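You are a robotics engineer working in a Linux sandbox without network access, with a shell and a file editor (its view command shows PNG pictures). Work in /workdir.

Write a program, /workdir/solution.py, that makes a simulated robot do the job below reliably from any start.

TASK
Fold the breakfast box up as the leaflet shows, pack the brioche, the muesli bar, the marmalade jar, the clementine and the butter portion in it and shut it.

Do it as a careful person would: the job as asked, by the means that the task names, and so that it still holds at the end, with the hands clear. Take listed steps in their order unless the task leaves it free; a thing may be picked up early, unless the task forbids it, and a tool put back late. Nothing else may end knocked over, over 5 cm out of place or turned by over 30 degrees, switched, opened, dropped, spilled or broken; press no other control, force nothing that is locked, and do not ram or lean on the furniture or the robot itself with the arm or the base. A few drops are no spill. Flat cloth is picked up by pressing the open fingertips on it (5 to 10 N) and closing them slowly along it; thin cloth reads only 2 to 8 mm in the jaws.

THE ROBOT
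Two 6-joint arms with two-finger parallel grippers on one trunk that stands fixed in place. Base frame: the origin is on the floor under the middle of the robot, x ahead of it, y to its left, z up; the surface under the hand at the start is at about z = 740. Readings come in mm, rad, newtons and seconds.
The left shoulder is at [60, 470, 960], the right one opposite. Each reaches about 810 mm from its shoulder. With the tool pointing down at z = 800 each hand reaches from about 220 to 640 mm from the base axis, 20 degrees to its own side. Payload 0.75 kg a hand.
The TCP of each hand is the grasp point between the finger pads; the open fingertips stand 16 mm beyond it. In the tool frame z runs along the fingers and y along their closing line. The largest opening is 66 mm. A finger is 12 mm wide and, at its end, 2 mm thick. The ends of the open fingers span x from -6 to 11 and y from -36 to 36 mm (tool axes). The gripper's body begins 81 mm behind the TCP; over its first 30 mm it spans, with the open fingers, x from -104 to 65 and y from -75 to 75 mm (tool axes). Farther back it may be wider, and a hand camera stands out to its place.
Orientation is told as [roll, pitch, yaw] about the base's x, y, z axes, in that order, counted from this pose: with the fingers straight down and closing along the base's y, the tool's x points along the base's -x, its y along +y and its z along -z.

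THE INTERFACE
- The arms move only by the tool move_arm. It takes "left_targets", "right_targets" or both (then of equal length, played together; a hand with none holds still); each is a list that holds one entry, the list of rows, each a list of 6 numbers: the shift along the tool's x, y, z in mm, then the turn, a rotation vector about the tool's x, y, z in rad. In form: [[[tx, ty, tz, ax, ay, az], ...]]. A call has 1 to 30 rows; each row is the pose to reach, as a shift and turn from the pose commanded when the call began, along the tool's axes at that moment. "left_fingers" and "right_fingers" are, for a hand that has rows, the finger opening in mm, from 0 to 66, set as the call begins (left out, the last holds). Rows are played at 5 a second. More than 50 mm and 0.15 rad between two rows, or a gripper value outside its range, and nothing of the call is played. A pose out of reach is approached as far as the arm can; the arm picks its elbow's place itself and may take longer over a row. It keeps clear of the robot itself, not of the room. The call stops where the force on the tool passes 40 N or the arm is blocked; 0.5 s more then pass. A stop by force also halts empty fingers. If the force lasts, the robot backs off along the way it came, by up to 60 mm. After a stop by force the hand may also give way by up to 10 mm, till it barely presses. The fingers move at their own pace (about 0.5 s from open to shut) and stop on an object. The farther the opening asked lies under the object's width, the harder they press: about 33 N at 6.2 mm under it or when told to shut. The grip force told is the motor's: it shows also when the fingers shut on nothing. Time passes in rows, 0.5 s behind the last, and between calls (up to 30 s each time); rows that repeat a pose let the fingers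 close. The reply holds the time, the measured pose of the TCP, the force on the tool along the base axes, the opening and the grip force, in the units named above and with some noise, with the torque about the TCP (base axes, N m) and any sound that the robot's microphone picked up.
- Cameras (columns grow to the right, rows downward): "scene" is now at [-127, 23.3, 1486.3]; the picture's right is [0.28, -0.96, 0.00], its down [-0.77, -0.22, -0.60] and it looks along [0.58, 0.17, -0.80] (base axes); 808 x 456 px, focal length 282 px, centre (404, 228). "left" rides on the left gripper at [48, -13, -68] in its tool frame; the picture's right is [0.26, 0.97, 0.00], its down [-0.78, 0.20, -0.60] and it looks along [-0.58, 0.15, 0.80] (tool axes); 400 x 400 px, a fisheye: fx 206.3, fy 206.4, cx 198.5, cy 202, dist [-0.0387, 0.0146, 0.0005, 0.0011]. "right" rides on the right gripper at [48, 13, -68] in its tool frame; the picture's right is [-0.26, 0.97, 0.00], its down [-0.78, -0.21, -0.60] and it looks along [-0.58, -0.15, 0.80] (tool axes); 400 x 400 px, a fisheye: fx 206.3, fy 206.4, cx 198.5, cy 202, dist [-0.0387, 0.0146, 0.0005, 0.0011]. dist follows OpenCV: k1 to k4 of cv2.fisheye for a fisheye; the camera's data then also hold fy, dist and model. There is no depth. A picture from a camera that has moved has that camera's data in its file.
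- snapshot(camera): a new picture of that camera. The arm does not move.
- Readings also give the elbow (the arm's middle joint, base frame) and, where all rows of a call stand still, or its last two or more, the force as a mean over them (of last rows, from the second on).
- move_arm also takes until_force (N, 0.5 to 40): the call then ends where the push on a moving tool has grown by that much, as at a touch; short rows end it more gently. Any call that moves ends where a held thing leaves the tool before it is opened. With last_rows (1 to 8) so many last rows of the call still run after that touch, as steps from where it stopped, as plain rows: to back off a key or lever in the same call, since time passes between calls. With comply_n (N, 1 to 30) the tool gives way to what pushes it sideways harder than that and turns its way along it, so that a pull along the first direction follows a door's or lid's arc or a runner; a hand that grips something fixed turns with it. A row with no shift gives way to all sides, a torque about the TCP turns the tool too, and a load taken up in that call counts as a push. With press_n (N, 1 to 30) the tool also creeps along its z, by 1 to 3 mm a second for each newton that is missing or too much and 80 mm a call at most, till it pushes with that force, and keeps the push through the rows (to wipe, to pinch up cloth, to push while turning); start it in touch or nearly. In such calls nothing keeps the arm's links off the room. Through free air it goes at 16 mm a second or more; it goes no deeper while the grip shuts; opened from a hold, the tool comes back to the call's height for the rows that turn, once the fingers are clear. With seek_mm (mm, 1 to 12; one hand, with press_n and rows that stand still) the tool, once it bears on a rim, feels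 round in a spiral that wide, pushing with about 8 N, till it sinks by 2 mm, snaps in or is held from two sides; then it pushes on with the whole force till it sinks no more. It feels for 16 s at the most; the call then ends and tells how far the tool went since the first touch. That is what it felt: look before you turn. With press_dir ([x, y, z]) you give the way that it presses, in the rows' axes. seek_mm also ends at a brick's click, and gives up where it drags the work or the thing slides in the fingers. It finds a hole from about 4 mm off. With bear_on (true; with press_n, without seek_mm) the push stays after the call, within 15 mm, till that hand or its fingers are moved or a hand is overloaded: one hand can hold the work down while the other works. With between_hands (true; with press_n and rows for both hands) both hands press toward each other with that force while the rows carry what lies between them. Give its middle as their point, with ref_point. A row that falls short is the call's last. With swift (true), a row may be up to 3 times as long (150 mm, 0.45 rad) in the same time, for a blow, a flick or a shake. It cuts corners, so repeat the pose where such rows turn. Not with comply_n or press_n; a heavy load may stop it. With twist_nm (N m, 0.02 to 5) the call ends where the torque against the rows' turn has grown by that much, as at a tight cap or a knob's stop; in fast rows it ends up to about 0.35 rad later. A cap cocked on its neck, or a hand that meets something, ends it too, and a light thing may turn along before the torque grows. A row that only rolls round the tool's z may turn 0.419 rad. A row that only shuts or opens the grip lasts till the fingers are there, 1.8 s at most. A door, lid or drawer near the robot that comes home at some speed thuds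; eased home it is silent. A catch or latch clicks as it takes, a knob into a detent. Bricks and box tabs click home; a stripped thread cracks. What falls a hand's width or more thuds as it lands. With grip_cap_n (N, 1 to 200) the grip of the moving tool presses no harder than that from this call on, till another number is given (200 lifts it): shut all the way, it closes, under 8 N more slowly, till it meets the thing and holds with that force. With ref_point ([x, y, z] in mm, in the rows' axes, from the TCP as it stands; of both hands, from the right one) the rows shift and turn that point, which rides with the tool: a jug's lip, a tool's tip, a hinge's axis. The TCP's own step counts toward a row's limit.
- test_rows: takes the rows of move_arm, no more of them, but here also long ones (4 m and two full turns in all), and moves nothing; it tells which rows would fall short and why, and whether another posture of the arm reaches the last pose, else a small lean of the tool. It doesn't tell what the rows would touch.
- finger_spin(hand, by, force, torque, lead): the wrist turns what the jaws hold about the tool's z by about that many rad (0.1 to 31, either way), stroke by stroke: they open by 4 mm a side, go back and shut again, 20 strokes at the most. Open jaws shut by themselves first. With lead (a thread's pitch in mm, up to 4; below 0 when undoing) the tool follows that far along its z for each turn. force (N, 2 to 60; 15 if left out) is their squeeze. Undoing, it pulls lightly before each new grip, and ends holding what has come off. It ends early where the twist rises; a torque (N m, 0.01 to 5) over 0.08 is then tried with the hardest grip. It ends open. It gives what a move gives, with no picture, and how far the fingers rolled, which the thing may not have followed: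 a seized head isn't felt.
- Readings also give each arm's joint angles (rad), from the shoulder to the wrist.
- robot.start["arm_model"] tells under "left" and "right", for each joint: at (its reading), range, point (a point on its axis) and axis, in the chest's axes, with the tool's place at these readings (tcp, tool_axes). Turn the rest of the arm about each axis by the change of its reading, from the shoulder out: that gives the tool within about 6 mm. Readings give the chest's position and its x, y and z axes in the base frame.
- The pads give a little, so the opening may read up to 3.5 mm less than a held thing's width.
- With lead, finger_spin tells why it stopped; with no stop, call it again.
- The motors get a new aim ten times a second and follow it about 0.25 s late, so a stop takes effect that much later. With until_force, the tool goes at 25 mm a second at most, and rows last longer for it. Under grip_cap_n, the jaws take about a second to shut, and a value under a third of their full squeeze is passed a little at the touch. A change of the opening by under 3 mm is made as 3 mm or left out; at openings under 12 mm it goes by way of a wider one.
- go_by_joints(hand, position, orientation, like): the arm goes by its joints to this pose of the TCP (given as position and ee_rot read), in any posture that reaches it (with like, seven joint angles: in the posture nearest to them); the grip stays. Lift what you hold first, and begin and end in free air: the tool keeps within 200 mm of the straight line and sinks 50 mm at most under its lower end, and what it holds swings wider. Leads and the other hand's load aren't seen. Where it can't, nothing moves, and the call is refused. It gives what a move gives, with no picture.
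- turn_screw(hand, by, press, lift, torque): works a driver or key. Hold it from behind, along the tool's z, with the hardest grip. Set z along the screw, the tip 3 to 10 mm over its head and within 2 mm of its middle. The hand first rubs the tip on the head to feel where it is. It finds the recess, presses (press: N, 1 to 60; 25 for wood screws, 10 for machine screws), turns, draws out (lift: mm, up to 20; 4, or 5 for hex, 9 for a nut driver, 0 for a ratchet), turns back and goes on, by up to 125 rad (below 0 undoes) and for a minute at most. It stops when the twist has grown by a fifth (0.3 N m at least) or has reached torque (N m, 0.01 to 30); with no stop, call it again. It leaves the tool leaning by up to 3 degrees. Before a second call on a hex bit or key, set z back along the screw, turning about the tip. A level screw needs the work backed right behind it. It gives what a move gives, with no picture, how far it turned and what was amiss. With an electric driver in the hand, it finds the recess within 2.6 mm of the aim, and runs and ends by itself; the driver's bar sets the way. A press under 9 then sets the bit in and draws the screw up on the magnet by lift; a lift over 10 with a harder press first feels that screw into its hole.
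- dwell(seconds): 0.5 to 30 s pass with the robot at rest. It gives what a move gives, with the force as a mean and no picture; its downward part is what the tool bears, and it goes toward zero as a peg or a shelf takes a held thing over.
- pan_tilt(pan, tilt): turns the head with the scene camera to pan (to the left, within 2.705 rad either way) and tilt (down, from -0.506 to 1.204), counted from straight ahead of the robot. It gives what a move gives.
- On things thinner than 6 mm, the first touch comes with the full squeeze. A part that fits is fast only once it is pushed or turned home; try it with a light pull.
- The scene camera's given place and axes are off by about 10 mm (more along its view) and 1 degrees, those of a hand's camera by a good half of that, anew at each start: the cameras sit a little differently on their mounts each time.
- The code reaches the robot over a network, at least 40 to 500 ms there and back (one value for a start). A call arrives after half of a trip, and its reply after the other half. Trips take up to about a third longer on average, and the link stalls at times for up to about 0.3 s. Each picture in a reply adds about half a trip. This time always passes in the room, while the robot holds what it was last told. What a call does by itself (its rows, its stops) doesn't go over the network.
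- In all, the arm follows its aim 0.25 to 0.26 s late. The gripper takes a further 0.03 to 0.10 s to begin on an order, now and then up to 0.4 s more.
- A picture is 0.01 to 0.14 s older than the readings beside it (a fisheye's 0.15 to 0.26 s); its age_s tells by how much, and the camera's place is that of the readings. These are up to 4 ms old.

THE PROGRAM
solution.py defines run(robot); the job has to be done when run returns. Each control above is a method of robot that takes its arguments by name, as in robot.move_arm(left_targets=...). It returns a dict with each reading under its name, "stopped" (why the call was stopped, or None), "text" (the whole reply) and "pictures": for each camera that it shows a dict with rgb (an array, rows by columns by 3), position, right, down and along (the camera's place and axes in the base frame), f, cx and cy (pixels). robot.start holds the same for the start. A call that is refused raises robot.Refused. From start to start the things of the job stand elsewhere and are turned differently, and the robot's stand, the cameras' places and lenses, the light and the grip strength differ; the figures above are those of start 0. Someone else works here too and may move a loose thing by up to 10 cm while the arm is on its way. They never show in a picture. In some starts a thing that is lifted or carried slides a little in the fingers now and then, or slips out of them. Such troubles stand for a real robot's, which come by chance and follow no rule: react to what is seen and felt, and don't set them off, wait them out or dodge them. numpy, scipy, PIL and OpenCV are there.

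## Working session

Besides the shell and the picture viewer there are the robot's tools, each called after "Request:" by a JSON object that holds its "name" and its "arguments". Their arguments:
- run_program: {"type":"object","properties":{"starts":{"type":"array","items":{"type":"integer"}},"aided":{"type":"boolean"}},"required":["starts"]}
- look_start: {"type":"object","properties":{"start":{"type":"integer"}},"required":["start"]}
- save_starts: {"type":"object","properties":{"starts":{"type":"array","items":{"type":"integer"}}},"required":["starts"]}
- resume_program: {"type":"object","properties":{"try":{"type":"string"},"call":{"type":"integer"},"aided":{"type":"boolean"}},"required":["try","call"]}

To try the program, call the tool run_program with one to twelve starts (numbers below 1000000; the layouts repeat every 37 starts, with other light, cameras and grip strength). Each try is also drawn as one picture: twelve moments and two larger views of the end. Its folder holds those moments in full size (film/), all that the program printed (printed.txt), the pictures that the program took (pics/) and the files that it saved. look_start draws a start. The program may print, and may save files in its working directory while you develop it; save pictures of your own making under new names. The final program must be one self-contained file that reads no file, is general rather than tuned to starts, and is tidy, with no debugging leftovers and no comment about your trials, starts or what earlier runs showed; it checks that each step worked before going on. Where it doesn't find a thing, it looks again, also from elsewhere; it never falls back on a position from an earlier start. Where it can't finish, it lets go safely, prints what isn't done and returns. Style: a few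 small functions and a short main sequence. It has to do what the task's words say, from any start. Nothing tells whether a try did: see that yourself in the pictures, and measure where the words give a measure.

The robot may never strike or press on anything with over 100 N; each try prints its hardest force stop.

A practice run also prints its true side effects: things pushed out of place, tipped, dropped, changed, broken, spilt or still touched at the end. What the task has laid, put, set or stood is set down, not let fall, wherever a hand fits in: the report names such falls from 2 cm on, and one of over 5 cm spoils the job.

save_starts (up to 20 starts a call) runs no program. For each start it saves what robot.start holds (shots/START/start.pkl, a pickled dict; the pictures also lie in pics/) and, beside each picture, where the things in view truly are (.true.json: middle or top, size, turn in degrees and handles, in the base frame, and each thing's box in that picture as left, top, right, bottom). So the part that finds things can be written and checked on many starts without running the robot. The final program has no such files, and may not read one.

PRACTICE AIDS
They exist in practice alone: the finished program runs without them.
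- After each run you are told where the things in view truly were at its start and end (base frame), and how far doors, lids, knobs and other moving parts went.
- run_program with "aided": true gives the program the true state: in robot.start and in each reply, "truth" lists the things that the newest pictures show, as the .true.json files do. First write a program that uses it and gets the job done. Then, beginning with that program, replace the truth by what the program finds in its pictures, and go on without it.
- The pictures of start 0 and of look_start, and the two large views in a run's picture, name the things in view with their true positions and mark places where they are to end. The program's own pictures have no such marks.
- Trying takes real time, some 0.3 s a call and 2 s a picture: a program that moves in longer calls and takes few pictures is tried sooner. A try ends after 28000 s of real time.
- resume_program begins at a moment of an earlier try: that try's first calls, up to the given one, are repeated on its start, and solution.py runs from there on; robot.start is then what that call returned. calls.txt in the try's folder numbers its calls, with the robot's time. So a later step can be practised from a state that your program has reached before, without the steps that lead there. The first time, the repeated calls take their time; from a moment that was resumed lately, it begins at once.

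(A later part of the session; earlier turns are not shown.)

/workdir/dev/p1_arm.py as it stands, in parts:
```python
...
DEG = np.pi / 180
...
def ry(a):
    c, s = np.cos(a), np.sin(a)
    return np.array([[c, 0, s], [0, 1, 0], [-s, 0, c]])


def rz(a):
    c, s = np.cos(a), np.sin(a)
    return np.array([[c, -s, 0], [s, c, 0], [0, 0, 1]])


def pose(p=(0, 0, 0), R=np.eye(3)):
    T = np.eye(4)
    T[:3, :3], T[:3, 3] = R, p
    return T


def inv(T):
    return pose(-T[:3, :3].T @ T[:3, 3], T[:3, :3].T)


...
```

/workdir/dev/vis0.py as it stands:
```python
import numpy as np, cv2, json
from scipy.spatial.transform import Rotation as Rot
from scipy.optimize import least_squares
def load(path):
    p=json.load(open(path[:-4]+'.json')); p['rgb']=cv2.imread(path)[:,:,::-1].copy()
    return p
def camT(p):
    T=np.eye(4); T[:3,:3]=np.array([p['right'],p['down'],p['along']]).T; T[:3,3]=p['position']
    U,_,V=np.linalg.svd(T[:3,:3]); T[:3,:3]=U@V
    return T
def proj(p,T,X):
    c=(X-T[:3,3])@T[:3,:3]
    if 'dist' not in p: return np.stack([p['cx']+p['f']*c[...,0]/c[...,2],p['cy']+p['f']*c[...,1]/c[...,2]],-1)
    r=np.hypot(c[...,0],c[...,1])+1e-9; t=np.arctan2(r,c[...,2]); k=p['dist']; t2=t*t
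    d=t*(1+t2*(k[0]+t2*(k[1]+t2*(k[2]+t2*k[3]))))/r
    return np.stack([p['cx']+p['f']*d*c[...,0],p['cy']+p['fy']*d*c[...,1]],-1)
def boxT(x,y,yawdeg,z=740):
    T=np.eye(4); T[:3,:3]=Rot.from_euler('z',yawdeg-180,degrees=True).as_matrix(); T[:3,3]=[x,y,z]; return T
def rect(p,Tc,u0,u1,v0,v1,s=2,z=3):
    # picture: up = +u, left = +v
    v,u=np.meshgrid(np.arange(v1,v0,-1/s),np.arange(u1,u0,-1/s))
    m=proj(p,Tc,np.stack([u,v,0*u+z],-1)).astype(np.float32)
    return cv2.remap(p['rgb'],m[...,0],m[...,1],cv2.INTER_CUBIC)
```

Request:
{"name": "run_program", "arguments": {"starts": [3,7,11,16,22,29,36,26], "aided": true}}

```text
start 3: the program ran to its end; ended at 32 s after 24 calls; force stops 0; side effects: none; picture: runs/088_start3/film.png
truly, at the start (base frame, mm): breakfast box middle [427.0, -372.0, 741.0], turned 145.0 degrees; brioche middle [413.0, 128.0, 757.0], turned 63.0 degrees; breakfast box inside top [426.0, -373.0, 743.0], turned 145.0 degrees; muesli bar middle [468.0, -38.0, 749.0], turned 115.0 degrees; marmalade jar middle [576.0, 115.0, 760.0], turned 137.0 degrees; clementine middle [365.0, -37.0, 759.0], turned -173.0 degrees; butter portion middle [580.0, -35.0, 748.0], turned -107.0 degrees; breakfast box right front ear middle [391.0, -197.0, 741.0], turned to -0.0 degrees (shut 90.0, open 0.0); breakfast box right side middle [320.0, -297.0, 741.0], turned to 0.0 degrees (shut 90.0, open 0.0); breakfast box front wall middle [500.0, -269.0, 741.0], turned to -0.0 degrees (shut 90.0, open 0.0); breakfast box wall top middle [518.0, -243.0, 741.0], turned to -0.0 degrees (shut 90.0, open 0.0); breakfast box inner wall middle [537.0, -217.0, 741.0], turned to -0.0 degrees (shut 90.0, open 0.0); breakfast box right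 back ear middle [250.0, -397.0, 741.0], turned to 0.0 degrees (shut 90.0, open 0.0); breakfast box back wall middle [355.0, -475.0, 741.0], turned to -0.0 degrees (shut 90.0, open 0.0); breakfast box left front ear middle [604.0, -347.0, 741.0], turned to -0.0 degrees (shut 90.0, open 0.0); breakfast box left side middle [534.0, -447.0, 741.0], turned to 0.0 degrees (shut 90.0, open 0.0)
truly, at the end (base frame, mm): breakfast box middle [427.0, -372.0, 741.0], turned 145.0 degrees; brioche middle [413.0, 128.0, 757.0], turned 63.0 degrees; breakfast box inside top [426.0, -373.0, 743.0], turned 145.0 degrees; muesli bar middle [468.0, -38.0, 749.0], turned 115.0 degrees; marmalade jar middle [576.0, 115.0, 760.0], turned 137.0 degrees; clementine middle [365.0, -37.0, 759.0], turned -173.0 degrees; butter portion middle [580.0, -35.0, 748.0], turned -107.0 degrees; name card middle [433.0, 541.0, 766.0], turned -91.0 degrees; name card middle [385.0, 542.0, 766.0], turned -91.0 degrees; breakfast box back wall middle [355.0, -475.0, 741.0], turned to -0.0 degrees (shut 90.0, open 0.0); card holder middle [409.0, 541.0, 748.0], turned -91.0 degrees; breakfast box left side middle [534.0, -447.0, 741.0], turned to 0.0 degrees (shut 90.0, open 0.0); breakfast box left back ear middle [463.0, -547.0, 741.0], turned to 0.0 degrees (shut 90.0, open 0.0); breakfast box right side middle [320.0, -297.0, 741.0], turned to 0.0 degrees (shut 90.0, open 0.0); breakfast box front wall middle [500.0, -269.0, 741.0], turned to -0.0 degrees (shut 90.0, open 0.0); hopper lid middle [550.0, 556.0, 756.0], turned -91.0 degrees
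truly, parts that move: breakfast box right front ear turns from 90 (shut) to 0 (open) degrees: -0 at the start, -0 to -0 on the way, -0 at the end; breakfast box right side turns from 90 (shut) to 0 (open) degrees: 0 at the start, 0 to 0 on the way, 0 at the end; breakfast box front wall turns from 90 (shut) to 0 (open) degrees: -0 at the start, -0 to -0 on the way, -0 at the end; breakfast box wall top turns from 90 (shut) to 0 (open) degrees: -0 at the start, -0 to -0 on the way, -0 at the end; breakfast box inner wall turns from 90 (shut) to 0 (open) degrees: -0 at the start, -0 to -0 on the way, -0 at the end; breakfast box right back ear turns from 90 (shut) to 0 (open) degrees: 0 at the start, 0 to 0 on the way, 0 at the end; breakfast box back wall turns from 90 (shut) to 0 (open) degrees: -0 at the start, -0 to -0 on the way, -0 at the end; breakfast box left front ear turns from 90 (shut) to 0 (open) degrees: -0 at the start, -0 to -0 on the way, -0 at the end

start 7: the program ran to its end; ended at 32 s after 24 calls; force stops 0; side effects: none; picture: runs/088_start7/film.png
truly, at the start (base frame, mm): breakfast box middle [435.0, -220.0, 741.0], turned -166.0 degrees; brioche middle [386.0, 236.0, 757.0], turned -118.0 degrees; breakfast box inside top [435.0, -221.0, 743.0], turned -166.0 degrees; muesli bar middle [514.0, 193.0, 749.0], turned 66.0 degrees; marmalade jar middle [598.0, 91.0, 760.0], turned 16.0 degrees; clementine middle [305.0, 34.0, 759.0], turned -4.0 degrees; butter portion middle [303.0, 155.0, 748.0], turned -69.0 degrees; breakfast box front wall middle [404.0, -98.0, 741.0], turned to -0.0 degrees (shut 90.0, open 0.0); breakfast box wall top middle [396.0, -66.0, 741.0], turned to -0.0 degrees (shut 90.0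, open 0.0); breakfast box right front ear middle [278.0, -132.0, 741.0], turned to -0.0 degrees (shut 90.0, open 0.0); breakfast box right side middle [308.0, -251.0, 741.0], turned to 0.0 degrees (shut 90.0, open 0.0); breakfast box inner wall middle [388.0, -35.0, 741.0], turned to -0.0 degrees (shut 90.0, open 0.0); breakfast box left front ear middle [531.0, -69.0, 741.0], turned to -0.0 degrees (shut 90.0, open 0.0); breakfast box left side middle [561.0, -188.0, 741.0], turned to 0.0 degrees (shut 90.0, open 0.0); breakfast box back wall middle [465.0, -342.0, 741.0], turned to -0.0 degrees (shut 90.0, open 0.0); breakfast box right back ear middle [338.0, -370.0, 741.0], turned to 0.0 degrees (shut 90.0, open 0.0)
truly, at the end (base frame, mm): breakfast box middle [435.0, -220.0, 741.0], turned -166.0 degrees; brioche middle [386.0, 236.0, 757.0], turned -118.0 degrees; breakfast box inside top [435.0, -221.0, 743.0], turned -166.0 degrees; muesli bar middle [514.0, 193.0, 749.0], turned 66.0 degrees; marmalade jar middle [598.0, 91.0, 760.0], turned 16.0 degrees; clementine middle [305.0, 34.0, 759.0], turned -4.0 degrees; butter portion middle [303.0, 155.0, 748.0], turned -69.0 degrees; breakfast box lid middle [495.0, -459.0, 741.0], turned to 0.0 degrees (shut 90.0, open 0.0); breakfast box back wall middle [465.0, -342.0, 741.0], turned to -0.0 degrees (shut 90.0, open 0.0); breakfast box right lid wing middle [379.0, -491.0, 741.0], turned to 0.0 degrees (shut 90.0, open 0.0); breakfast box right back ear middle [338.0, -370.0, 741.0], turned to 0.0 degrees (shut 90.0, open 0.0); name card middle [387.0, 580.0, 766.0], turned -83.0 degrees; name card middle [339.0, 574.0, 766.0], turned -83.0 degrees; card holder middle [363.0, 577.0, 748.0], turned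 -83.0 degrees; breakfast box lid flap middle [523.0, -571.0, 741.0], turned to 0.0 degrees (shut 90.0, open 0.0); breakfast box left lid wing middle [612.0, -433.0, 741.0], turned to 0.0 degrees (shut 90.0, open 0.0)
truly, parts that move: breakfast box front wall turns from 90 (shut) to 0 (open) degrees: -0 at the start, -0 to -0 on the way, -0 at the end; breakfast box wall top turns from 90 (shut) to 0 (open) degrees: -0 at the start, -0 to -0 on the way, -0 at the end; breakfast box right front ear turns from 90 (shut) to 0 (open) degrees: -0 at the start, -0 to -0 on the way, -0 at the end; breakfast box right side turns from 90 (shut) to 0 (open) degrees: 0 at the start, 0 to 0 on the way, 0 at the end; breakfast box inner wall turns from 90 (shut) to 0 (open) degrees: -0 at the start, -0 to -0 on the way, -0 at the end; breakfast box left front ear turns from 90 (shut) to 0 (open) degrees: -0 at the start, -0 to -0 on the way, -0 at the end; breakfast box left side turns from 90 (shut) to 0 (open) degrees: 0 at the start, 0 to 0 on the way, 0 at the end; breakfast box back wall turns from 90 (shut) to 0 (open) degrees: -0 at the start, -0 to -0 on the way, -0 at the end

start 11: the program ran to its end; ended at 40 s after 24 calls; force stops 0; side effects: none; picture: runs/088_start11/film.png
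truly, at the start (base frame, mm): breakfast box middle [418.0, -91.0, 741.0], turned 170.0 degrees; brioche middle [334.0, 310.0, 757.0], turned -150.0 degrees; breakfast box inside top [418.0, -93.0, 743.0], turned 170.0 degrees; muesli bar middle [325.0, 193.0, 749.0], turned 157.0 degrees; marmalade jar middle [458.0, 267.0, 760.0], turned -6.0 degrees; clementine middle [586.0, 126.0, 759.0], turned -39.0 degrees; butter portion middle [232.0, 42.0, 748.0], turned -8.0 degrees; breakfast box right side middle [289.0, -69.0, 741.0], turned to 0.0 degrees (shut 90.0, open 0.0); breakfast box right back ear middle [268.0, -189.0, 741.0], turned to 0.0 degrees (shut 90.0, open 0.0); breakfast box right front ear middle [310.0, 52.0, 741.0], turned to -0.0 degrees (shut 90.0, open 0.0); breakfast box back wall middle [396.0, -215.0, 741.0], turned to -0.0 degrees (shut 90.0, open 0.0); breakfast box front wall middle [439.0, 33.0, 741.0], turned to -0.0 degrees (shut 90.0, open 0.0); breakfast box wall top middle [445.0, 65.0, 741.0], turned to -0.0 degrees (shut 90.0, open 0.0); breakfast box inner wall middle [450.0, 96.0, 741.0], turned to -0.0 degrees (shut 90.0, open 0.0); breakfast box left side middle [547.0, -113.0, 741.0], turned to 0.0 degrees (shut 90.0, open 0.0); breakfast box left back ear middle [526.0, -234.0, 741.0], turned to 0.0 degrees (shut 90.0, open 0.0)
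truly, at the end (base frame, mm): breakfast box middle [418.0, -91.0, 741.0], turned 170.0 degrees; brioche middle [334.0, 310.0, 757.0], turned -150.0 degrees; breakfast box inside top [418.0, -93.0, 743.0], turned 170.0 degrees; muesli bar middle [325.0, 193.0, 749.0], turned 157.0 degrees; marmalade jar middle [458.0, 267.0, 760.0], turned -6.0 degrees; clementine middle [586.0, 126.0, 759.0], turned -39.0 degrees; butter portion middle [232.0, 42.0, 748.0], turned -8.0 degrees; breakfast box lid flap middle [356.0, -448.0, 741.0], turned to 0.0 degrees (shut 90.0, open 0.0); breakfast box left lid wing middle [494.0, -358.0, 741.0], turned to 0.0 degrees (shut 90.0, open 0.0); breakfast box lid middle [376.0, -334.0, 741.0], turned to 0.0 degrees (shut 90.0, open 0.0); breakfast box right lid wing middle [257.0, -317.0, 741.0], turned to 0.0 degrees (shut 90.0, open 0.0); breakfast box back wall middle [396.0, -215.0, 741.0], turned to -0.0 degrees (shut 90.0, open 0.0); breakfast box left back ear middle [526.0, -234.0, 741.0], turned to 0.0 degrees (shut 90.0, open 0.0); name card middle [306.0, 672.0, 766.0], turned -85.0 degrees; name card middle [259.0, 668.0, 766.0], turned -85.0 degrees; hopper lid middle [420.0, 699.0, 756.0], turned -85.0 degrees
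truly, parts that move: breakfast box right side turns from 90 (shut) to 0 (open) degrees: 0 at the start, 0 to 0 on the way, 0 at the end; breakfast box right back ear turns from 90 (shut) to 0 (open) degrees: 0 at the start, 0 to 0 on the way, 0 at the end; breakfast box right front ear turns from 90 (shut) to 0 (open) degrees: -0 at the start, -0 to -0 on the way, -0 at the end; breakfast box back wall turns from 90 (shut) to 0 (open) degrees: -0 at the start, -0 to -0 on the way, -0 at the end; breakfast box front wall turns from 90 (shut) to 0 (open) degrees: -0 at the start, -0 to -0 on the way, -0 at the end; breakfast box wall top turns from 90 (shut) to 0 (open) degrees: -0 at the start, -0 to -0 on the way, -0 at the end; breakfast box inner wall turns from 90 (shut) to 0 (open) degrees: -0 at the start, -0 to -0 on the way, -0 at the end; breakfast box left side turns from 90 (shut) to 0 (open) degrees: 0 at the start, 0 to 0 on the way, 0 at the end

start 16: the program ran to its end; ended at 37 s after 24 calls; force stops 0; side effects: none; picture: runs/088_start16/film.png
truly, at the start (base frame, mm): breakfast box middle [409.0, -96.0, 741.0], turned 161.0 degrees; brioche middle [305.0, 179.0, 757.0], turned -148.0 degrees; breakfast box inside top [408.0, -97.0, 743.0], turned 161.0 degrees; muesli bar middle [596.0, 196.0, 749.0], turned -47.0 degrees; marmalade jar middle [399.0, 350.0, 760.0], turned -165.0 degrees; clementine middle [500.0, 303.0, 759.0], turned 75.0 degrees; butter portion middle [490.0, 191.0, 748.0], turned -84.0 degrees; breakfast box right side middle [285.0, -53.0, 741.0], turned to 0.0 degrees (shut 90.0, open 0.0); breakfast box right front ear middle [326.0, 63.0, 741.0], turned to -0.0 degrees (shut 90.0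, open 0.0); breakfast box front wall middle [450.0, 23.0, 741.0], turned to -0.0 degrees (shut 90.0, open 0.0); breakfast box right back ear middle [245.0, -169.0, 741.0], turned to 0.0 degrees (shut 90.0, open 0.0); breakfast box back wall middle [368.0, -215.0, 741.0], turned to -0.0 degrees (shut 90.0, open 0.0); breakfast box wall top middle [461.0, 54.0, 741.0], turned to -0.0 degrees (shut 90.0, open 0.0); breakfast box inner wall middle [471.0, 84.0, 741.0], turned to -0.0 degrees (shut 90.0, open 0.0); breakfast box left side middle [532.0, -139.0, 741.0], turned to 0.0 degrees (shut 90.0, open 0.0); breakfast box left front ear middle [572.0, -23.0, 741.0], turned to -0.0 degrees (shut 90.0, open 0.0)
truly, at the end (base frame, mm): breakfast box middle [409.0, -96.0, 741.0], turned 161.0 degrees; brioche middle [305.0, 179.0, 757.0], turned -148.0 degrees; breakfast box inside top [408.0, -97.0, 743.0], turned 161.0 degrees; muesli bar middle [596.0, 196.0, 749.0], turned -47.0 degrees; marmalade jar middle [399.0, 350.0, 760.0], turned -165.0 degrees; clementine middle [500.0, 303.0, 759.0], turned 75.0 degrees; butter portion middle [490.0, 191.0, 748.0], turned -84.0 degrees; breakfast box left lid wing middle [440.0, -371.0, 741.0], turned to 0.0 degrees (shut 90.0, open 0.0); breakfast box lid middle [328.0, -328.0, 741.0], turned to 0.0 degrees (shut 90.0, open 0.0); breakfast box lid flap middle [290.0, -438.0, 741.0], turned to 0.0 degrees (shut 90.0, open 0.0); breakfast box left back ear middle [492.0, -254.0, 741.0], turned to 0.0 degrees (shut 90.0, open 0.0); breakfast box back wall middle [368.0, -215.0, 741.0], turned to -0.0 degrees (shut 90.0, open 0.0); breakfast box right lid wing middle [213.0, -292.0, 741.0], turned to 0.0 degrees (shut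 90.0, open 0.0); name card middle [341.0, 713.0, 766.0], turned -85.0 degrees
truly, parts that move: breakfast box right side turns from 90 (shut) to 0 (open) degrees: 0 at the start, 0 to 0 on the way, 0 at the end; breakfast box right front ear turns from 90 (shut) to 0 (open) degrees: -0 at the start, -0 to -0 on the way, -0 at the end; breakfast box front wall turns from 90 (shut) to 0 (open) degrees: -0 at the start, -0 to -0 on the way, -0 at the end; breakfast box right back ear turns from 90 (shut) to 0 (open) degrees: 0 at the start, 0 to 0 on the way, 0 at the end; breakfast box back wall turns from 90 (shut) to 0 (open) degrees: -0 at the start, -0 to -0 on the way, -0 at the end; breakfast box wall top turns from 90 (shut) to 0 (open) degrees: -0 at the start, -0 to -0 on the way, -0 at the end; breakfast box inner wall turns from 90 (shut) to 0 (open) degrees: -0 at the start, -0 to -0 on the way, -0 at the end; breakfast box left side turns from 90 (shut) to 0 (open) degrees: 0 at the start, 0 to 0 on the way, 0 at the end

start 22: the program ran to its end; ended at 38 s after 24 calls; force stops 0; side effects: none; picture: runs/088_start22/film.png
truly, at the start (base frame, mm): breakfast box middle [380.0, -331.0, 741.0], turned 166.0 degrees; brioche middle [354.0, 172.0, 757.0], turned -27.0 degrees; breakfast box inside top [380.0, -333.0, 743.0], turned 166.0 degrees; muesli bar middle [451.0, -13.0, 749.0], turned 54.0 degrees; marmalade jar middle [580.0, 3.0, 760.0], turned -98.0 degrees; clementine middle [472.0, 167.0, 759.0], turned -83.0 degrees; butter portion middle [221.0, 26.0, 748.0], turned -37.0 degrees; breakfast box front wall middle [411.0, -209.0, 741.0], turned to -0.0 degrees (shut 90.0, open 0.0); breakfast box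 right front ear middle [284.0, -180.0, 741.0], turned to -0.0 degrees (shut 90.0, open 0.0); breakfast box wall top middle [419.0, -178.0, 741.0], turned to -0.0 degrees (shut 90.0, open 0.0); breakfast box inner wall middle [427.0, -147.0, 741.0], turned to -0.0 degrees (shut 90.0, open 0.0); breakfast box right side middle [254.0, -299.0, 741.0], turned to 0.0 degrees (shut 90.0, open 0.0); breakfast box left front ear middle [537.0, -244.0, 741.0], turned to -0.0 degrees (shut 90.0, open 0.0); breakfast box left side middle [507.0, -363.0, 741.0], turned to 0.0 degrees (shut 90.0, open 0.0); breakfast box back wall middle [350.0, -453.0, 741.0], turned to -0.0 degrees (shut 90.0, open 0.0); breakfast box right back ear middle [224.0, -418.0, 741.0], turned to 0.0 degrees (shut 90.0, open 0.0)
truly, at the end (base frame, mm): breakfast box middle [380.0, -331.0, 741.0], turned 166.0 degrees; brioche middle [354.0, 172.0, 757.0], turned -27.0 degrees; breakfast box inside top [380.0, -333.0, 743.0], turned 166.0 degrees; muesli bar middle [451.0, -13.0, 749.0], turned 54.0 degrees; marmalade jar middle [580.0, 3.0, 760.0], turned -98.0 degrees; clementine middle [472.0, 167.0, 759.0], turned -83.0 degrees; butter portion middle [221.0, 26.0, 748.0], turned -37.0 degrees; name card middle [349.0, 479.0, 766.0], turned -87.0 degrees; name card middle [301.0, 477.0, 766.0], turned -87.0 degrees; hopper lid middle [464.0, 502.0, 756.0], turned -87.0 degrees; breakfast box left back ear middle [477.0, -482.0, 741.0], turned to 0.0 degrees (shut 90.0, open 0.0); breakfast box back wall middle [350.0, -453.0, 741.0], turned to -0.0 degrees (shut 90.0, open 0.0); card holder middle [325.0, 478.0, 748.0], turned -87.0 degrees; breakfast box left side middle [507.0, -363.0, 741.0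], turned to 0.0 degrees (shut 90.0, open 0.0); cereal hopper middle [472.0, 636.0, 789.0], turned -87.0 degrees; cereal chute middle [361.0, 650.0, 782.0], turned -87.0 degrees
truly, parts that move: breakfast box front wall turns from 90 (shut) to 0 (open) degrees: -0 at the start, -0 to -0 on the way, -0 at the end; breakfast box right front ear turns from 90 (shut) to 0 (open) degrees: -0 at the start, -0 to -0 on the way, -0 at the end; breakfast box wall top turns from 90 (shut) to 0 (open) degrees: -0 at the start, -0 to -0 on the way, -0 at the end; breakfast box inner wall turns from 90 (shut) to 0 (open) degrees: -0 at the start, -0 to -0 on the way, -0 at the end; breakfast box right side turns from 90 (shut) to 0 (open) degrees: 0 at the start, 0 to 0 on the way, 0 at the end; breakfast box left front ear turns from 90 (shut) to 0 (open) degrees: -0 at the start, -0 to -0 on the way, -0 at the end; breakfast box left side turns from 90 (shut) to 0 (open) degrees: 0 at the start, 0 to 0 on the way, 0 at the end; breakfast box back wall turns from 90 (shut) to 0 (open) degrees: -0 at the start, -0 to -0 on the way, -0 at the end

start 29: the program ran to its end; ended at 38 s after 24 calls; force stops 0; side effects: none; picture: runs/088_start29/film.png
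truly, at the start (base frame, mm): breakfast box middle [432.0, -232.0, 741.0], turned 171.0 degrees; brioche middle [317.0, 50.0, 757.0], turned -101.0 degrees; breakfast box inside top [432.0, -234.0, 743.0], turned 171.0 degrees; muesli bar middle [415.0, 135.0, 749.0], turned 89.0 degrees; marmalade jar middle [489.0, 151.0, 760.0], turned 106.0 degrees; clementine middle [597.0, 176.0, 759.0], turned -37.0 degrees; butter portion middle [271.0, 152.0, 748.0], turned -176.0 degrees; breakfast box front wall middle [451.0, -107.0, 741.0], turned to -0.0 degrees (shut 90.0, open 0.0); breakfast box right side middle [303.0, -212.0, 741.0], turned to 0.0 degrees (shut 90.0, open 0.0); breakfast box right front ear middle [322.0, -91.0, 741.0], turned to -0.0 degrees (shut 90.0, open 0.0); breakfast box wall top middle [456.0, -75.0, 741.0], turned to -0.0 degrees (shut 90.0, open 0.0); breakfast box inner wall middle [461.0, -44.0, 741.0], turned to -0.0 degrees (shut 90.0, open 0.0); breakfast box right back ear middle [285.0, -333.0, 741.0], turned to 0.0 degrees (shut 90.0, open 0.0); breakfast box back wall middle [413.0, -356.0, 741.0], turned to -0.0 degrees (shut 90.0, open 0.0); breakfast box left side middle [562.0, -252.0, 741.0], turned to 0.0 degrees (shut 90.0, open 0.0); breakfast box left front ear middle [580.0, -130.0, 741.0], turned to -0.0 degrees (shut 90.0, open 0.0)
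truly, at the end (base frame, mm): breakfast box middle [432.0, -232.0, 741.0], turned 171.0 degrees; brioche middle [317.0, 50.0, 757.0], turned -101.0 degrees; breakfast box inside top [432.0, -234.0, 743.0], turned 171.0 degrees; muesli bar middle [415.0, 135.0, 749.0], turned 89.0 degrees; marmalade jar middle [489.0, 151.0, 760.0], turned 106.0 degrees; clementine middle [597.0, 176.0, 759.0], turned -37.0 degrees; butter portion middle [271.0, 152.0, 748.0], turned -176.0 degrees; breakfast box back wall middle [413.0, -356.0, 741.0], turned to -0.0 degrees (shut 90.0, open 0.0); breakfast box lid middle [395.0, -475.0, 741.0], turned to 0.0 degrees (shut 90.0, open 0.0); name card middle [370.0, 572.0, 766.0], turned -87.0 degrees; breakfast box left lid wing middle [513.0, -497.0, 741.0], turned to 0.0 degrees (shut 90.0, open 0.0); breakfast box left back ear middle [543.0, -373.0, 741.0], turned to 0.0 degrees (shut 90.0, open 0.0); name card middle [322.0, 569.0, 766.0], turned -87.0 degrees; breakfast box right lid wing middle [276.0, -461.0, 741.0], turned to 0.0 degrees (shut 90.0, open 0.0); card holder middle [346.0, 570.0, 748.0], turned -87.0 degrees; breakfast box right back ear middle [285.0, -333.0, 741.0], turned to 0.0 degrees (shut 90.0, open 0.0)
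truly, parts that move: breakfast box front wall turns from 90 (shut) to 0 (open) degrees: -0 at the start, -0 to -0 on the way, -0 at the end; breakfast box right side turns from 90 (shut) to 0 (open) degrees: 0 at the start, 0 to 0 on the way, 0 at the end; breakfast box right front ear turns from 90 (shut) to 0 (open) degrees: -0 at the start, -0 to -0 on the way, -0 at the end; breakfast box wall top turns from 90 (shut) to 0 (open) degrees: -0 at the start, -0 to -0 on the way, -0 at the end; breakfast box inner wall turns from 90 (shut) to 0 (open) degrees: -0 at the start, -0 to -0 on the way, -0 at the end; breakfast box right back ear turns from 90 (shut) to 0 (open) degrees: 0 at the start, 0 to 0 on the way, 0 at the end; breakfast box back wall turns from 90 (shut) to 0 (open) degrees: -0 at the start, -0 to -0 on the way, -0 at the end; breakfast box left side turns from 90 (shut) to 0 (open) degrees: 0 at the start, 0 to 0 on the way, 0 at the end

start 36: the program ran to its end; ended at 36 s after 24 calls; force stops 0; side effects: none; picture: runs/088_start36/film.png
truly, at the start (base frame, mm): breakfast box middle [425.0, -339.0, 741.0], turned 177.0 degrees; brioche middle [343.0, -73.0, 757.0], turned 143.0 degrees; breakfast box inside top [425.0, -340.0, 743.0], turned 177.0 degrees; muesli bar middle [612.0, -90.0, 749.0], turned -174.0 degrees; marmalade jar middle [545.0, 87.0, 760.0], turned 75.0 degrees; clementine middle [475.0, -1.0, 759.0], turned -134.0 degrees; butter portion middle [685.0, -175.0, 748.0], turned 64.0 degrees; paddle wheel middle [411.0, 570.0, 760.0], turned -93.0 degrees; cereal chute middle [510.0, 564.0, 782.0], turned -93.0 degrees; crumb pan middle [365.0, 788.0, 749.0], turned -93.0 degrees;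 name card middle [432.0, 398.0, 766.0], turned -93.0 degrees; cereal hopper middle [619.0, 538.0, 789.0], turned -93.0 degrees; name card middle [480.0, 396.0, 766.0], turned -93.0 degrees; card holder middle [456.0, 397.0, 748.0], turned -93.0 degrees; breakfast box front wall middle [432.0, -213.0, 741.0], turned to -0.0 degrees (shut 90.0, open 0.0); breakfast box right side middle [295.0, -332.0, 741.0], turned to 0.0 degrees (shut 90.0, open 0.0)
truly, at the end (base frame, mm): breakfast box middle [425.0, -339.0, 741.0], turned 177.0 degrees; brioche middle [343.0, -73.0, 757.0], turned 143.0 degrees; breakfast box inside top [425.0, -340.0, 743.0], turned 177.0 degrees; muesli bar middle [612.0, -90.0, 749.0], turned -174.0 degrees; marmalade jar middle [545.0, 87.0, 760.0], turned 75.0 degrees; clementine middle [475.0, -1.0, 759.0], turned -134.0 degrees; butter portion middle [685.0, -175.0, 748.0], turned 64.0 degrees; name card middle [432.0, 398.0, 766.0], turned -93.0 degrees; name card middle [480.0, 396.0, 766.0], turned -93.0 degrees; card holder middle [456.0, 397.0, 748.0], turned -93.0 degrees; cereal chute middle [510.0, 564.0, 782.0], turned -93.0 degrees; breakfast box back wall middle [419.0, -464.0, 741.0], turned to -0.0 degrees (shut 90.0, open 0.0); paddle wheel middle [411.0, 570.0, 760.0], turned -93.0 degrees; breakfast box left back ear middle [549.0, -468.0, 741.0], turned to 0.0 degrees (shut 90.0, open 0.0); cereal hopper middle [619.0, 538.0, 789.0], turned -93.0 degrees; breakfast box right back ear middle [289.0, -454.0, 741.0], turned to 0.0 degrees (shut 90.0, open 0.0)
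truly, parts that move: breakfast box front wall turns from 90 (shut) to 0 (open) degrees: -0 at the start, -0 to -0 on the way, -0 at the end; breakfast box right side turns from 90 (shut) to 0 (open) degrees: 0 at the start, 0 to 0 on the way, 0 at the end; breakfast box back wall turns from 90 (shut) to 0 (open) degrees: -0 at the start, -0 to -0 on the way, -0 at the end; breakfast box left back ear turns from 90 (shut) to 0 (open) degrees: 0 at the start, 0 to 0 on the way, 0 at the end; breakfast box right back ear turns from 90 (shut) to 0 (open) degrees: 0 at the start, 0 to 0 on the way, 0 at the end; breakfast box left side turns from 90 (shut) to 0 (open) degrees: 0 at the start, 0 to 0 on the way, 0 at the end; breakfast box inner wall turns from 90 (shut) to 0 (open) degrees: -0 at the start, -0 to -0 on the way, -0 at the end; breakfast box wall top turns from 90 (shut) to 0 (open) degrees: -0 at the start, -0 to -0 on the way, -0 at the end

start 26: the program ran to its end; ended at 37 s after 24 calls; force stops 0; side effects: none; picture: runs/088_start26/film.png
truly, at the start (base frame, mm): breakfast box middle [423.0, -117.0, 741.0], turned 168.0 degrees; brioche middle [413.0, 219.0, 757.0], turned -7.0 degrees; breakfast box inside top [422.0, -119.0, 743.0], turned 168.0 degrees; muesli bar middle [411.0, 337.0, 749.0], turned 127.0 degrees; marmalade jar middle [664.0, 177.0, 760.0], turned 74.0 degrees; clementine middle [554.0, 393.0, 759.0], turned 70.0 degrees; butter portion middle [271.0, 197.0, 748.0], turned 11.0 degrees; breakfast box right side middle [295.0, -90.0, 741.0], turned to 0.0 degrees (shut 90.0, open 0.0); breakfast box right front ear middle [320.0, 30.0, 741.0], turned to -0.0 degrees (shut 90.0, open 0.0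); breakfast box right back ear middle [270.0, -210.0, 741.0], turned to 0.0 degrees (shut 90.0, open 0.0); breakfast box front wall middle [449.0, 6.0, 741.0], turned to -0.0 degrees (shut 90.0, open 0.0); breakfast box wall top middle [455.0, 38.0, 741.0], turned to -0.0 degrees (shut 90.0, open 0.0); breakfast box back wall middle [397.0, -240.0, 741.0], turned to -0.0 degrees (shut 90.0, open 0.0); breakfast box inner wall middle [462.0, 69.0, 741.0], turned to -0.0 degrees (shut 90.0, open 0.0); breakfast box right lid wing middle [254.0, -337.0, 741.0], turned to 0.0 degrees (shut 90.0, open 0.0); breakfast box left side middle [551.0, -144.0, 741.0], turned to 0.0 degrees (shut 90.0, open 0.0)
truly, at the end (base frame, mm): breakfast box middle [423.0, -117.0, 741.0], turned 168.0 degrees; brioche middle [413.0, 219.0, 757.0], turned -7.0 degrees; breakfast box inside top [422.0, -119.0, 743.0], turned 168.0 degrees; muesli bar middle [411.0, 337.0, 749.0], turned 127.0 degrees; marmalade jar middle [664.0, 177.0, 760.0], turned 74.0 degrees; clementine middle [554.0, 393.0, 759.0], turned 70.0 degrees; butter portion middle [271.0, 197.0, 748.0], turned 11.0 degrees; breakfast box left lid wing middle [489.0, -386.0, 741.0], turned to 0.0 degrees (shut 90.0, open 0.0); breakfast box lid middle [372.0, -358.0, 741.0], turned to 0.0 degrees (shut 90.0, open 0.0); breakfast box lid flap middle [348.0, -471.0, 741.0], turned to 0.0 degrees (shut 90.0, open 0.0); breakfast box back wall middle [397.0, -240.0, 741.0], turned to -0.0 degrees (shut 90.0, open 0.0); breakfast box left back ear middle [525.0, -264.0, 741.0], turned to 0.0 degrees (shut 90.0, open 0.0); breakfast box right lid wing middle [254.0, -337.0, 741.0], turned to 0.0 degrees (shut 90.0, open 0.0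); breakfast box right back ear middle [270.0, -210.0, 741.0], turned to 0.0 degrees (shut 90.0, open 0.0); name card middle [376.0, 701.0, 766.0], turned -85.0 degrees; name card middle [328.0, 696.0, 766.0], turned -85.0 degrees
truly, parts that move: breakfast box right side turns from 90 (shut) to 0 (open) degrees: 0 at the start, 0 to 0 on the way, 0 at the end; breakfast box right front ear turns from 90 (shut) to 0 (open) degrees: -0 at the start, -0 to -0 on the way, -0 at the end; breakfast box right back ear turns from 90 (shut) to 0 (open) degrees: 0 at the start, 0 to 0 on the way, 0 at the end; breakfast box front wall turns from 90 (shut) to 0 (open) degrees: -0 at the start, -0 to -0 on the way, -0 at the end; breakfast box wall top turns from 90 (shut) to 0 (open) degrees: -0 at the start, -0 to -0 on the way, -0 at the end; breakfast box back wall turns from 90 (shut) to 0 (open) degrees: -0 at the start, -0 to -0 on the way, -0 at the end; breakfast box inner wall turns from 90 (shut) to 0 (open) degrees: -0 at the start, -0 to -0 on the way, -0 at the end; breakfast box right lid wing turns from 90 (shut) to 0 (open) degrees: 0 at the start, 0 to 0 on the way, 0 at the end
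```

```bash
cd /workdir; cat > /tmp/t.py <<'E'
import sys; sys.path.insert(0,'dev')
from vis0 import *; import pickle
ims=[]
for s in (3,7,11,16,22,29,36,26):
    p=pickle.load(open(f'runs/088_start{s}/log.pkl','rb'))['scene']
    im=rect(p,camT(p),150,1450,-1100,700,s=0.3,z=740).copy()
    for x in range(200,1401,200): cv2.putText(im,str(x),(0,int((1450-x)*.3)),0,.35,(255,0,0))
    for y in range(-1000,601,200): cv2.putText(im,'|'+str(y),(int((700-y)*.3),385),0,.35,(255,0,0))
    ims.append(im)
ims.append(cv2.resize(p['rgb'],(540,390)))
cv2.imwrite('view/m.png',np.vstack([np.hstack(ims[i:i+3]) for i in (0,3,6)])[...,::-1])
E
python /tmp/t.py
```

```text
(no output)
```

View /workdir/view/m.png

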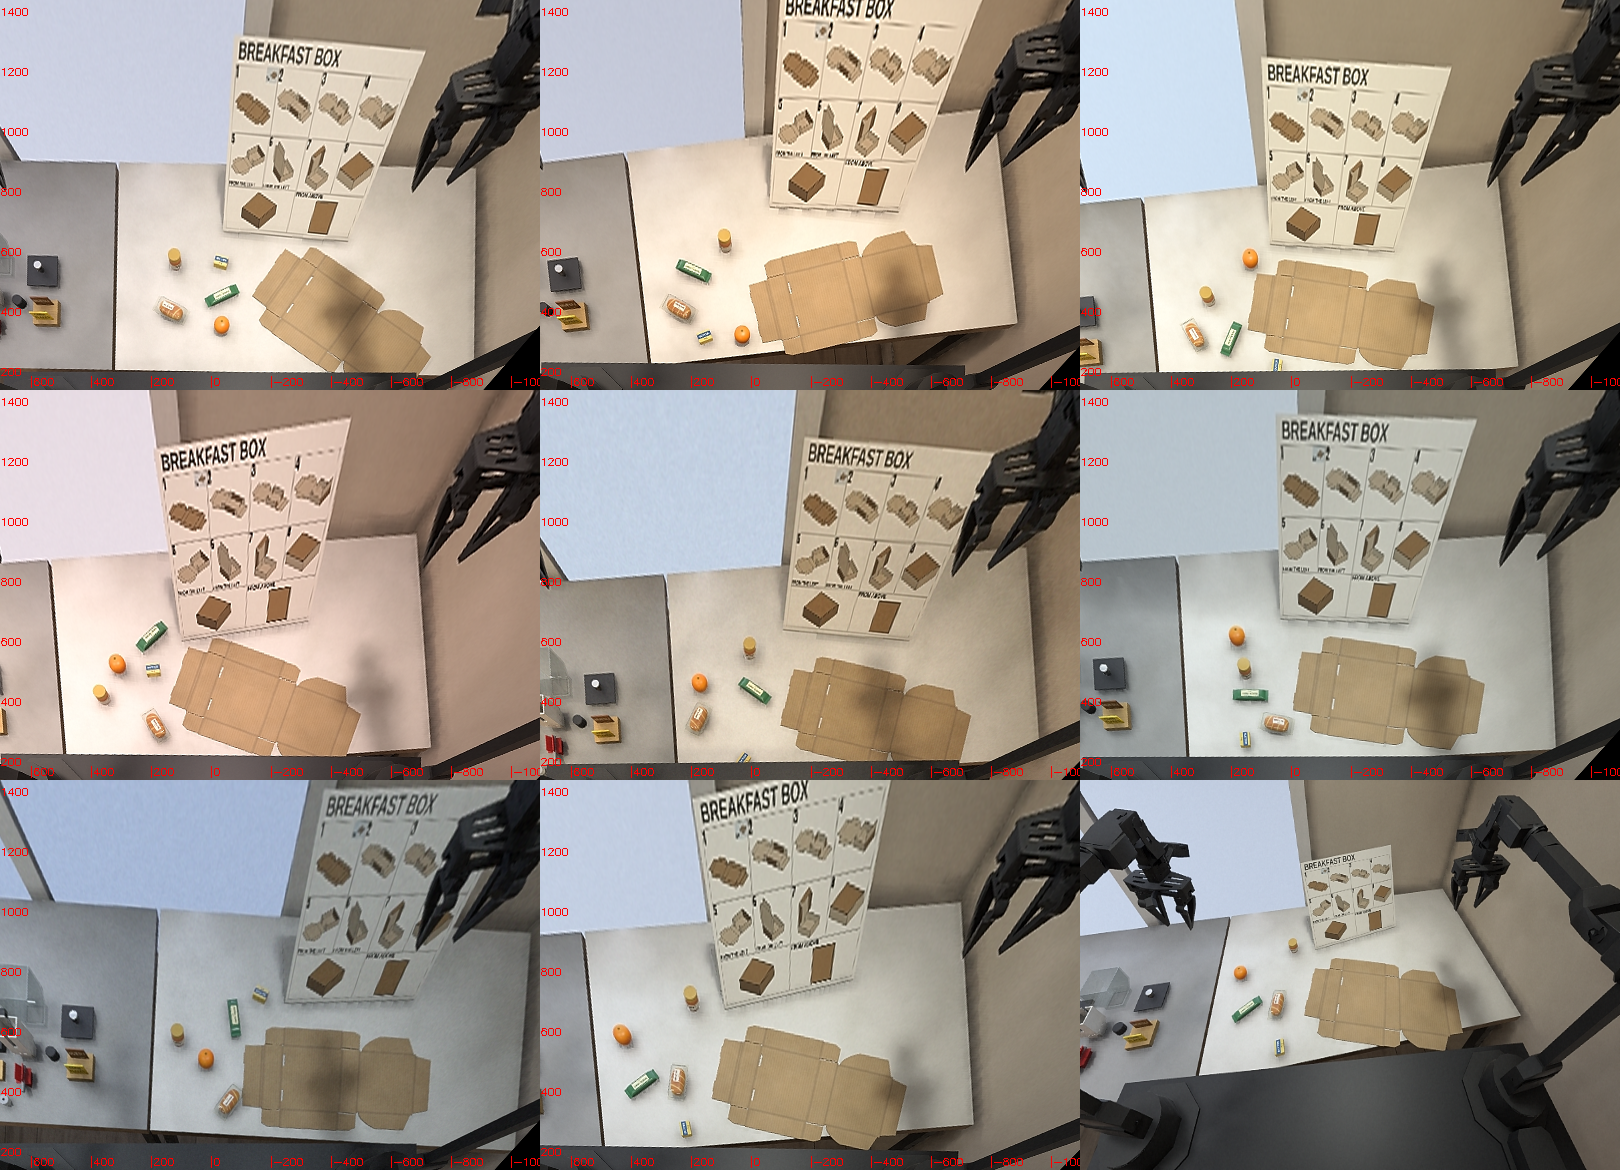

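```bash
cd /workdir; python dev/fingfit.py | sed -n '6,17p'; cat > /tmp/t.py <<'E'
import sys; sys.path.insert(0,'dev')
from vis0 import *; import pickle
from p1_arm import *
ims=[]
for s in (3,7,11,16,22,29,36,26):
    l=pickle.load(open(f'runs/088_start{s}/log.pkl','rb')); p=l['scene']
    t=[t for t in l['truth'] if t['name']=='leaflet' and t['centre'][1]<300][0]
    if s==3: print(t)
    F=pose((*t['centre'][:2],740),rz((t['yaw']+90)*DEG))@pose((-50,0,0))@pose(R=ry(-70*DEG))
    im=rect(p,inv(F)@camT(p),-20,320,-250,250,s=0.8,z=0).copy(); ims.append(im)
cv2.imwrite('view/m.png',np.vstack([np.hstack(ims[:4]),np.hstack([v['pic']['rgb'] for v in l['views'][:4]])])[...,::-1])
E
python /tmp/t.py
```

```text
5 0.1353401027918826 62
[[  7.55   2.48  16.4 ]
 [ 17.93  24.41 -35.  ]
 [ -2.64   0.15  15.  ]
 [-24.44   6.15 -44.99]
 [  8.2    0.11  16.71]
 [  0.    -0.01  16.56]]
[[ 6.43 -1.05 -3.63 -0.57  1.6  -1.07]
 [-1.29 -6.2   7.33  1.42  0.71 -0.07]
 [-1.57  1.91  0.28 -1.56  0.17 -0.65]
 [ 3.31 -1.45 -6.29  0.66  0.64  2.2 ]]
[ 0.25  1.45 -1.08 -0.55  0.05 -0.45] [-0.24 -1.62  0.98 -0.52 -0.14 -0.01] [3.81 3.81 5.15 1.1  1.03 1.11]Traceback (most recent call last):
  File "/tmp/t.py", line 7, in <module>
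    t=[t for t in l['truth'] if t['name']=='leaflet' and t['centre'][1]<300][0]
      ~~~~~~~~~~~~~~~~~~~~~~~~~~~~~~~~~~~~~~~~~~~~~~~~~~~~~~~~~~~~~~~~~~~~~~^^^
IndexError: list index out of range
```

View /workdir/view/m.png

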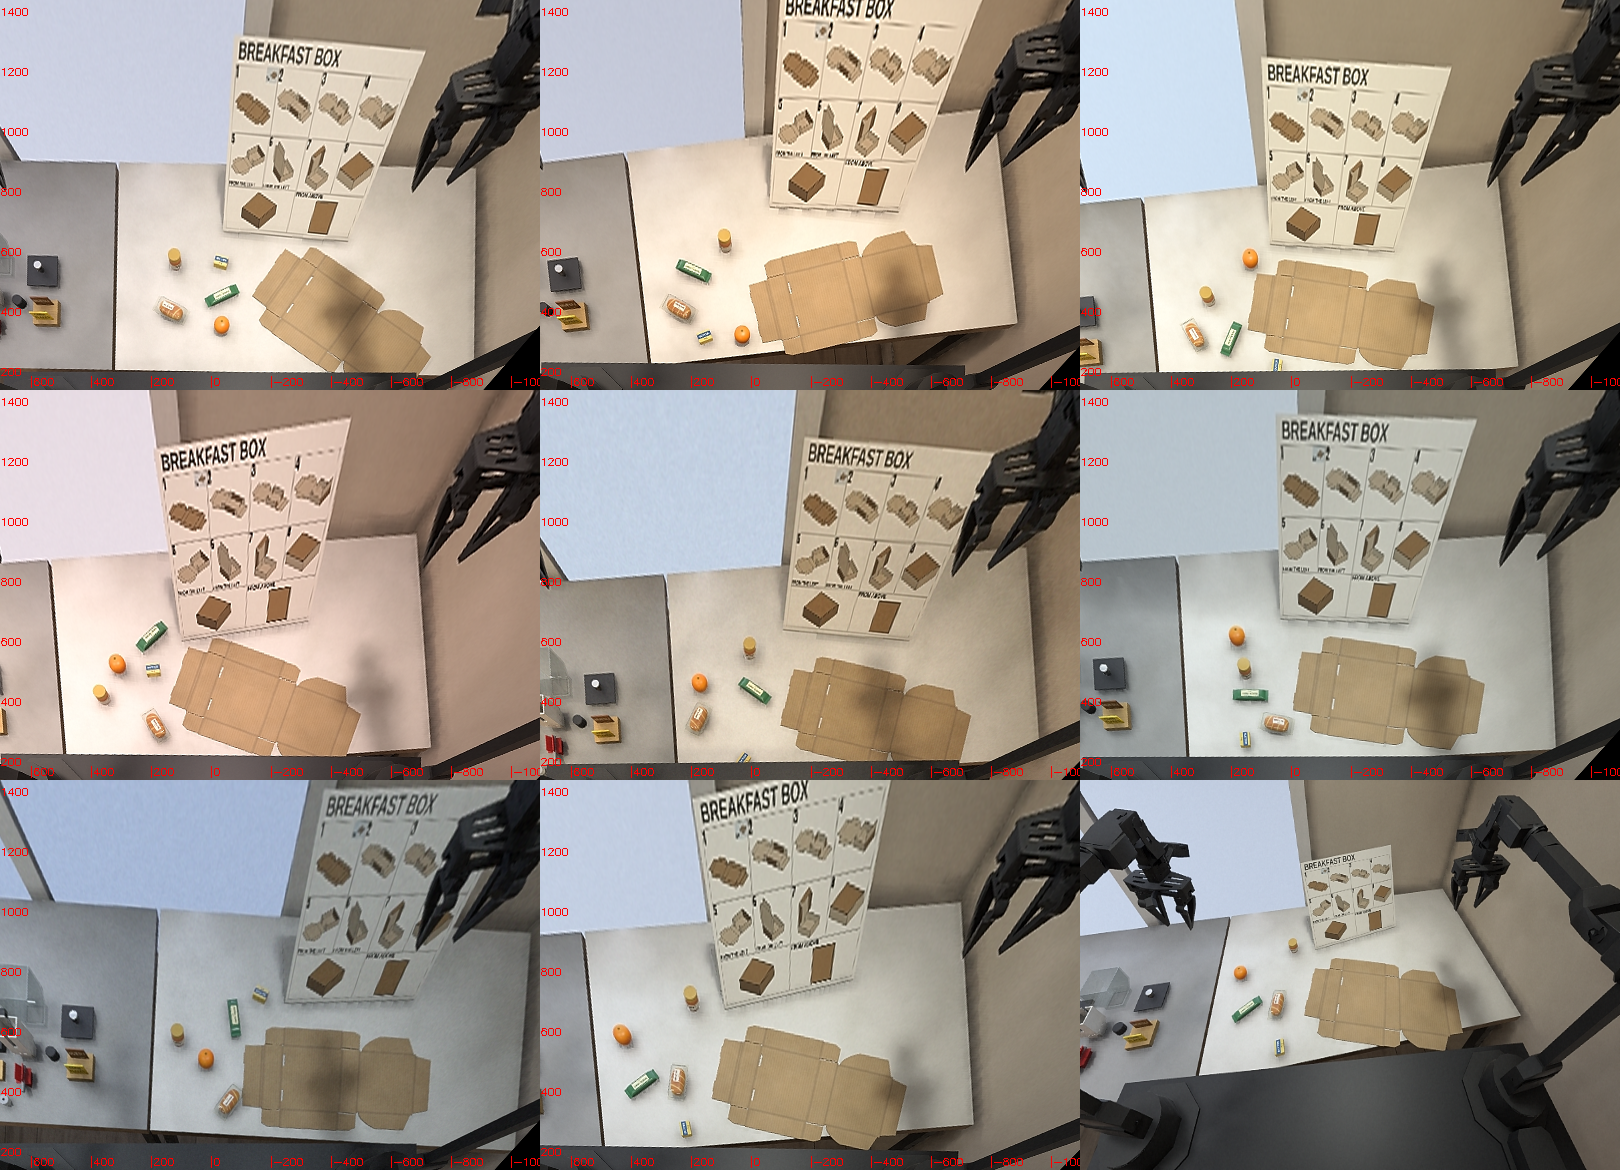

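```bash
cd /workdir; cat > /tmp/t.py <<'E'
import sys; sys.path.insert(0,'dev')
from vis0 import *; import pickle
from p1_arm import *
ims=[]
for s,x,y,a in ((29,680,-183,-2.5),(26,740,-112,13),(11,615,-140,-3),(22,622,-322,-5)):
    l=pickle.load(open(f'runs/088_start{s}/log.pkl','rb')); p=l['scene']
    F=pose((x,y,740),rz(a*DEG))@pose(R=ry(-70*DEG))
    im=rect(p,inv(F)@camT(p),0,350,-250,250,s=0.8,z=0).copy(); ims.append(im)
    f=np.log(im+8.); b=cv2.GaussianBlur(f[...,0]-f[...,2],(0,0),3); m=(b>np.median(b)+.12).astype(np.uint8)
    n,lab,st,c=cv2.connectedComponentsWithStats(m); print([(round(350-q[1]/.8),round(250-q[0]/.8)) for q,t in zip(c,st) if 400<t[4]<3000])
cv2.imwrite('view/m.png',np.vstack([np.hstack(ims[:4]),np.hstack([v['pic']['rgb'] for v in l['views'][1:5]])])[...,::-1])
E
python /tmp/t.py
```

```text
[(237, 56), (238, -42), (237, -146), (227, 157), (145, -38), (150, -145), (143, 61), (149, 154)]
[(224, -239), (238, 42), (238, -60), (238, -166), (228, 146), (142, -57), (147, -167), (148, 140), (141, 45)]
[(236, 51), (236, -42), (236, -142), (227, 148), (146, -38), (151, -141), (147, 58), (153, 146)]
[(239, -132), (239, 63), (240, -32), (230, 161), (185, -234), (148, -30), (153, -134), (149, 66), (155, 157)]
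```

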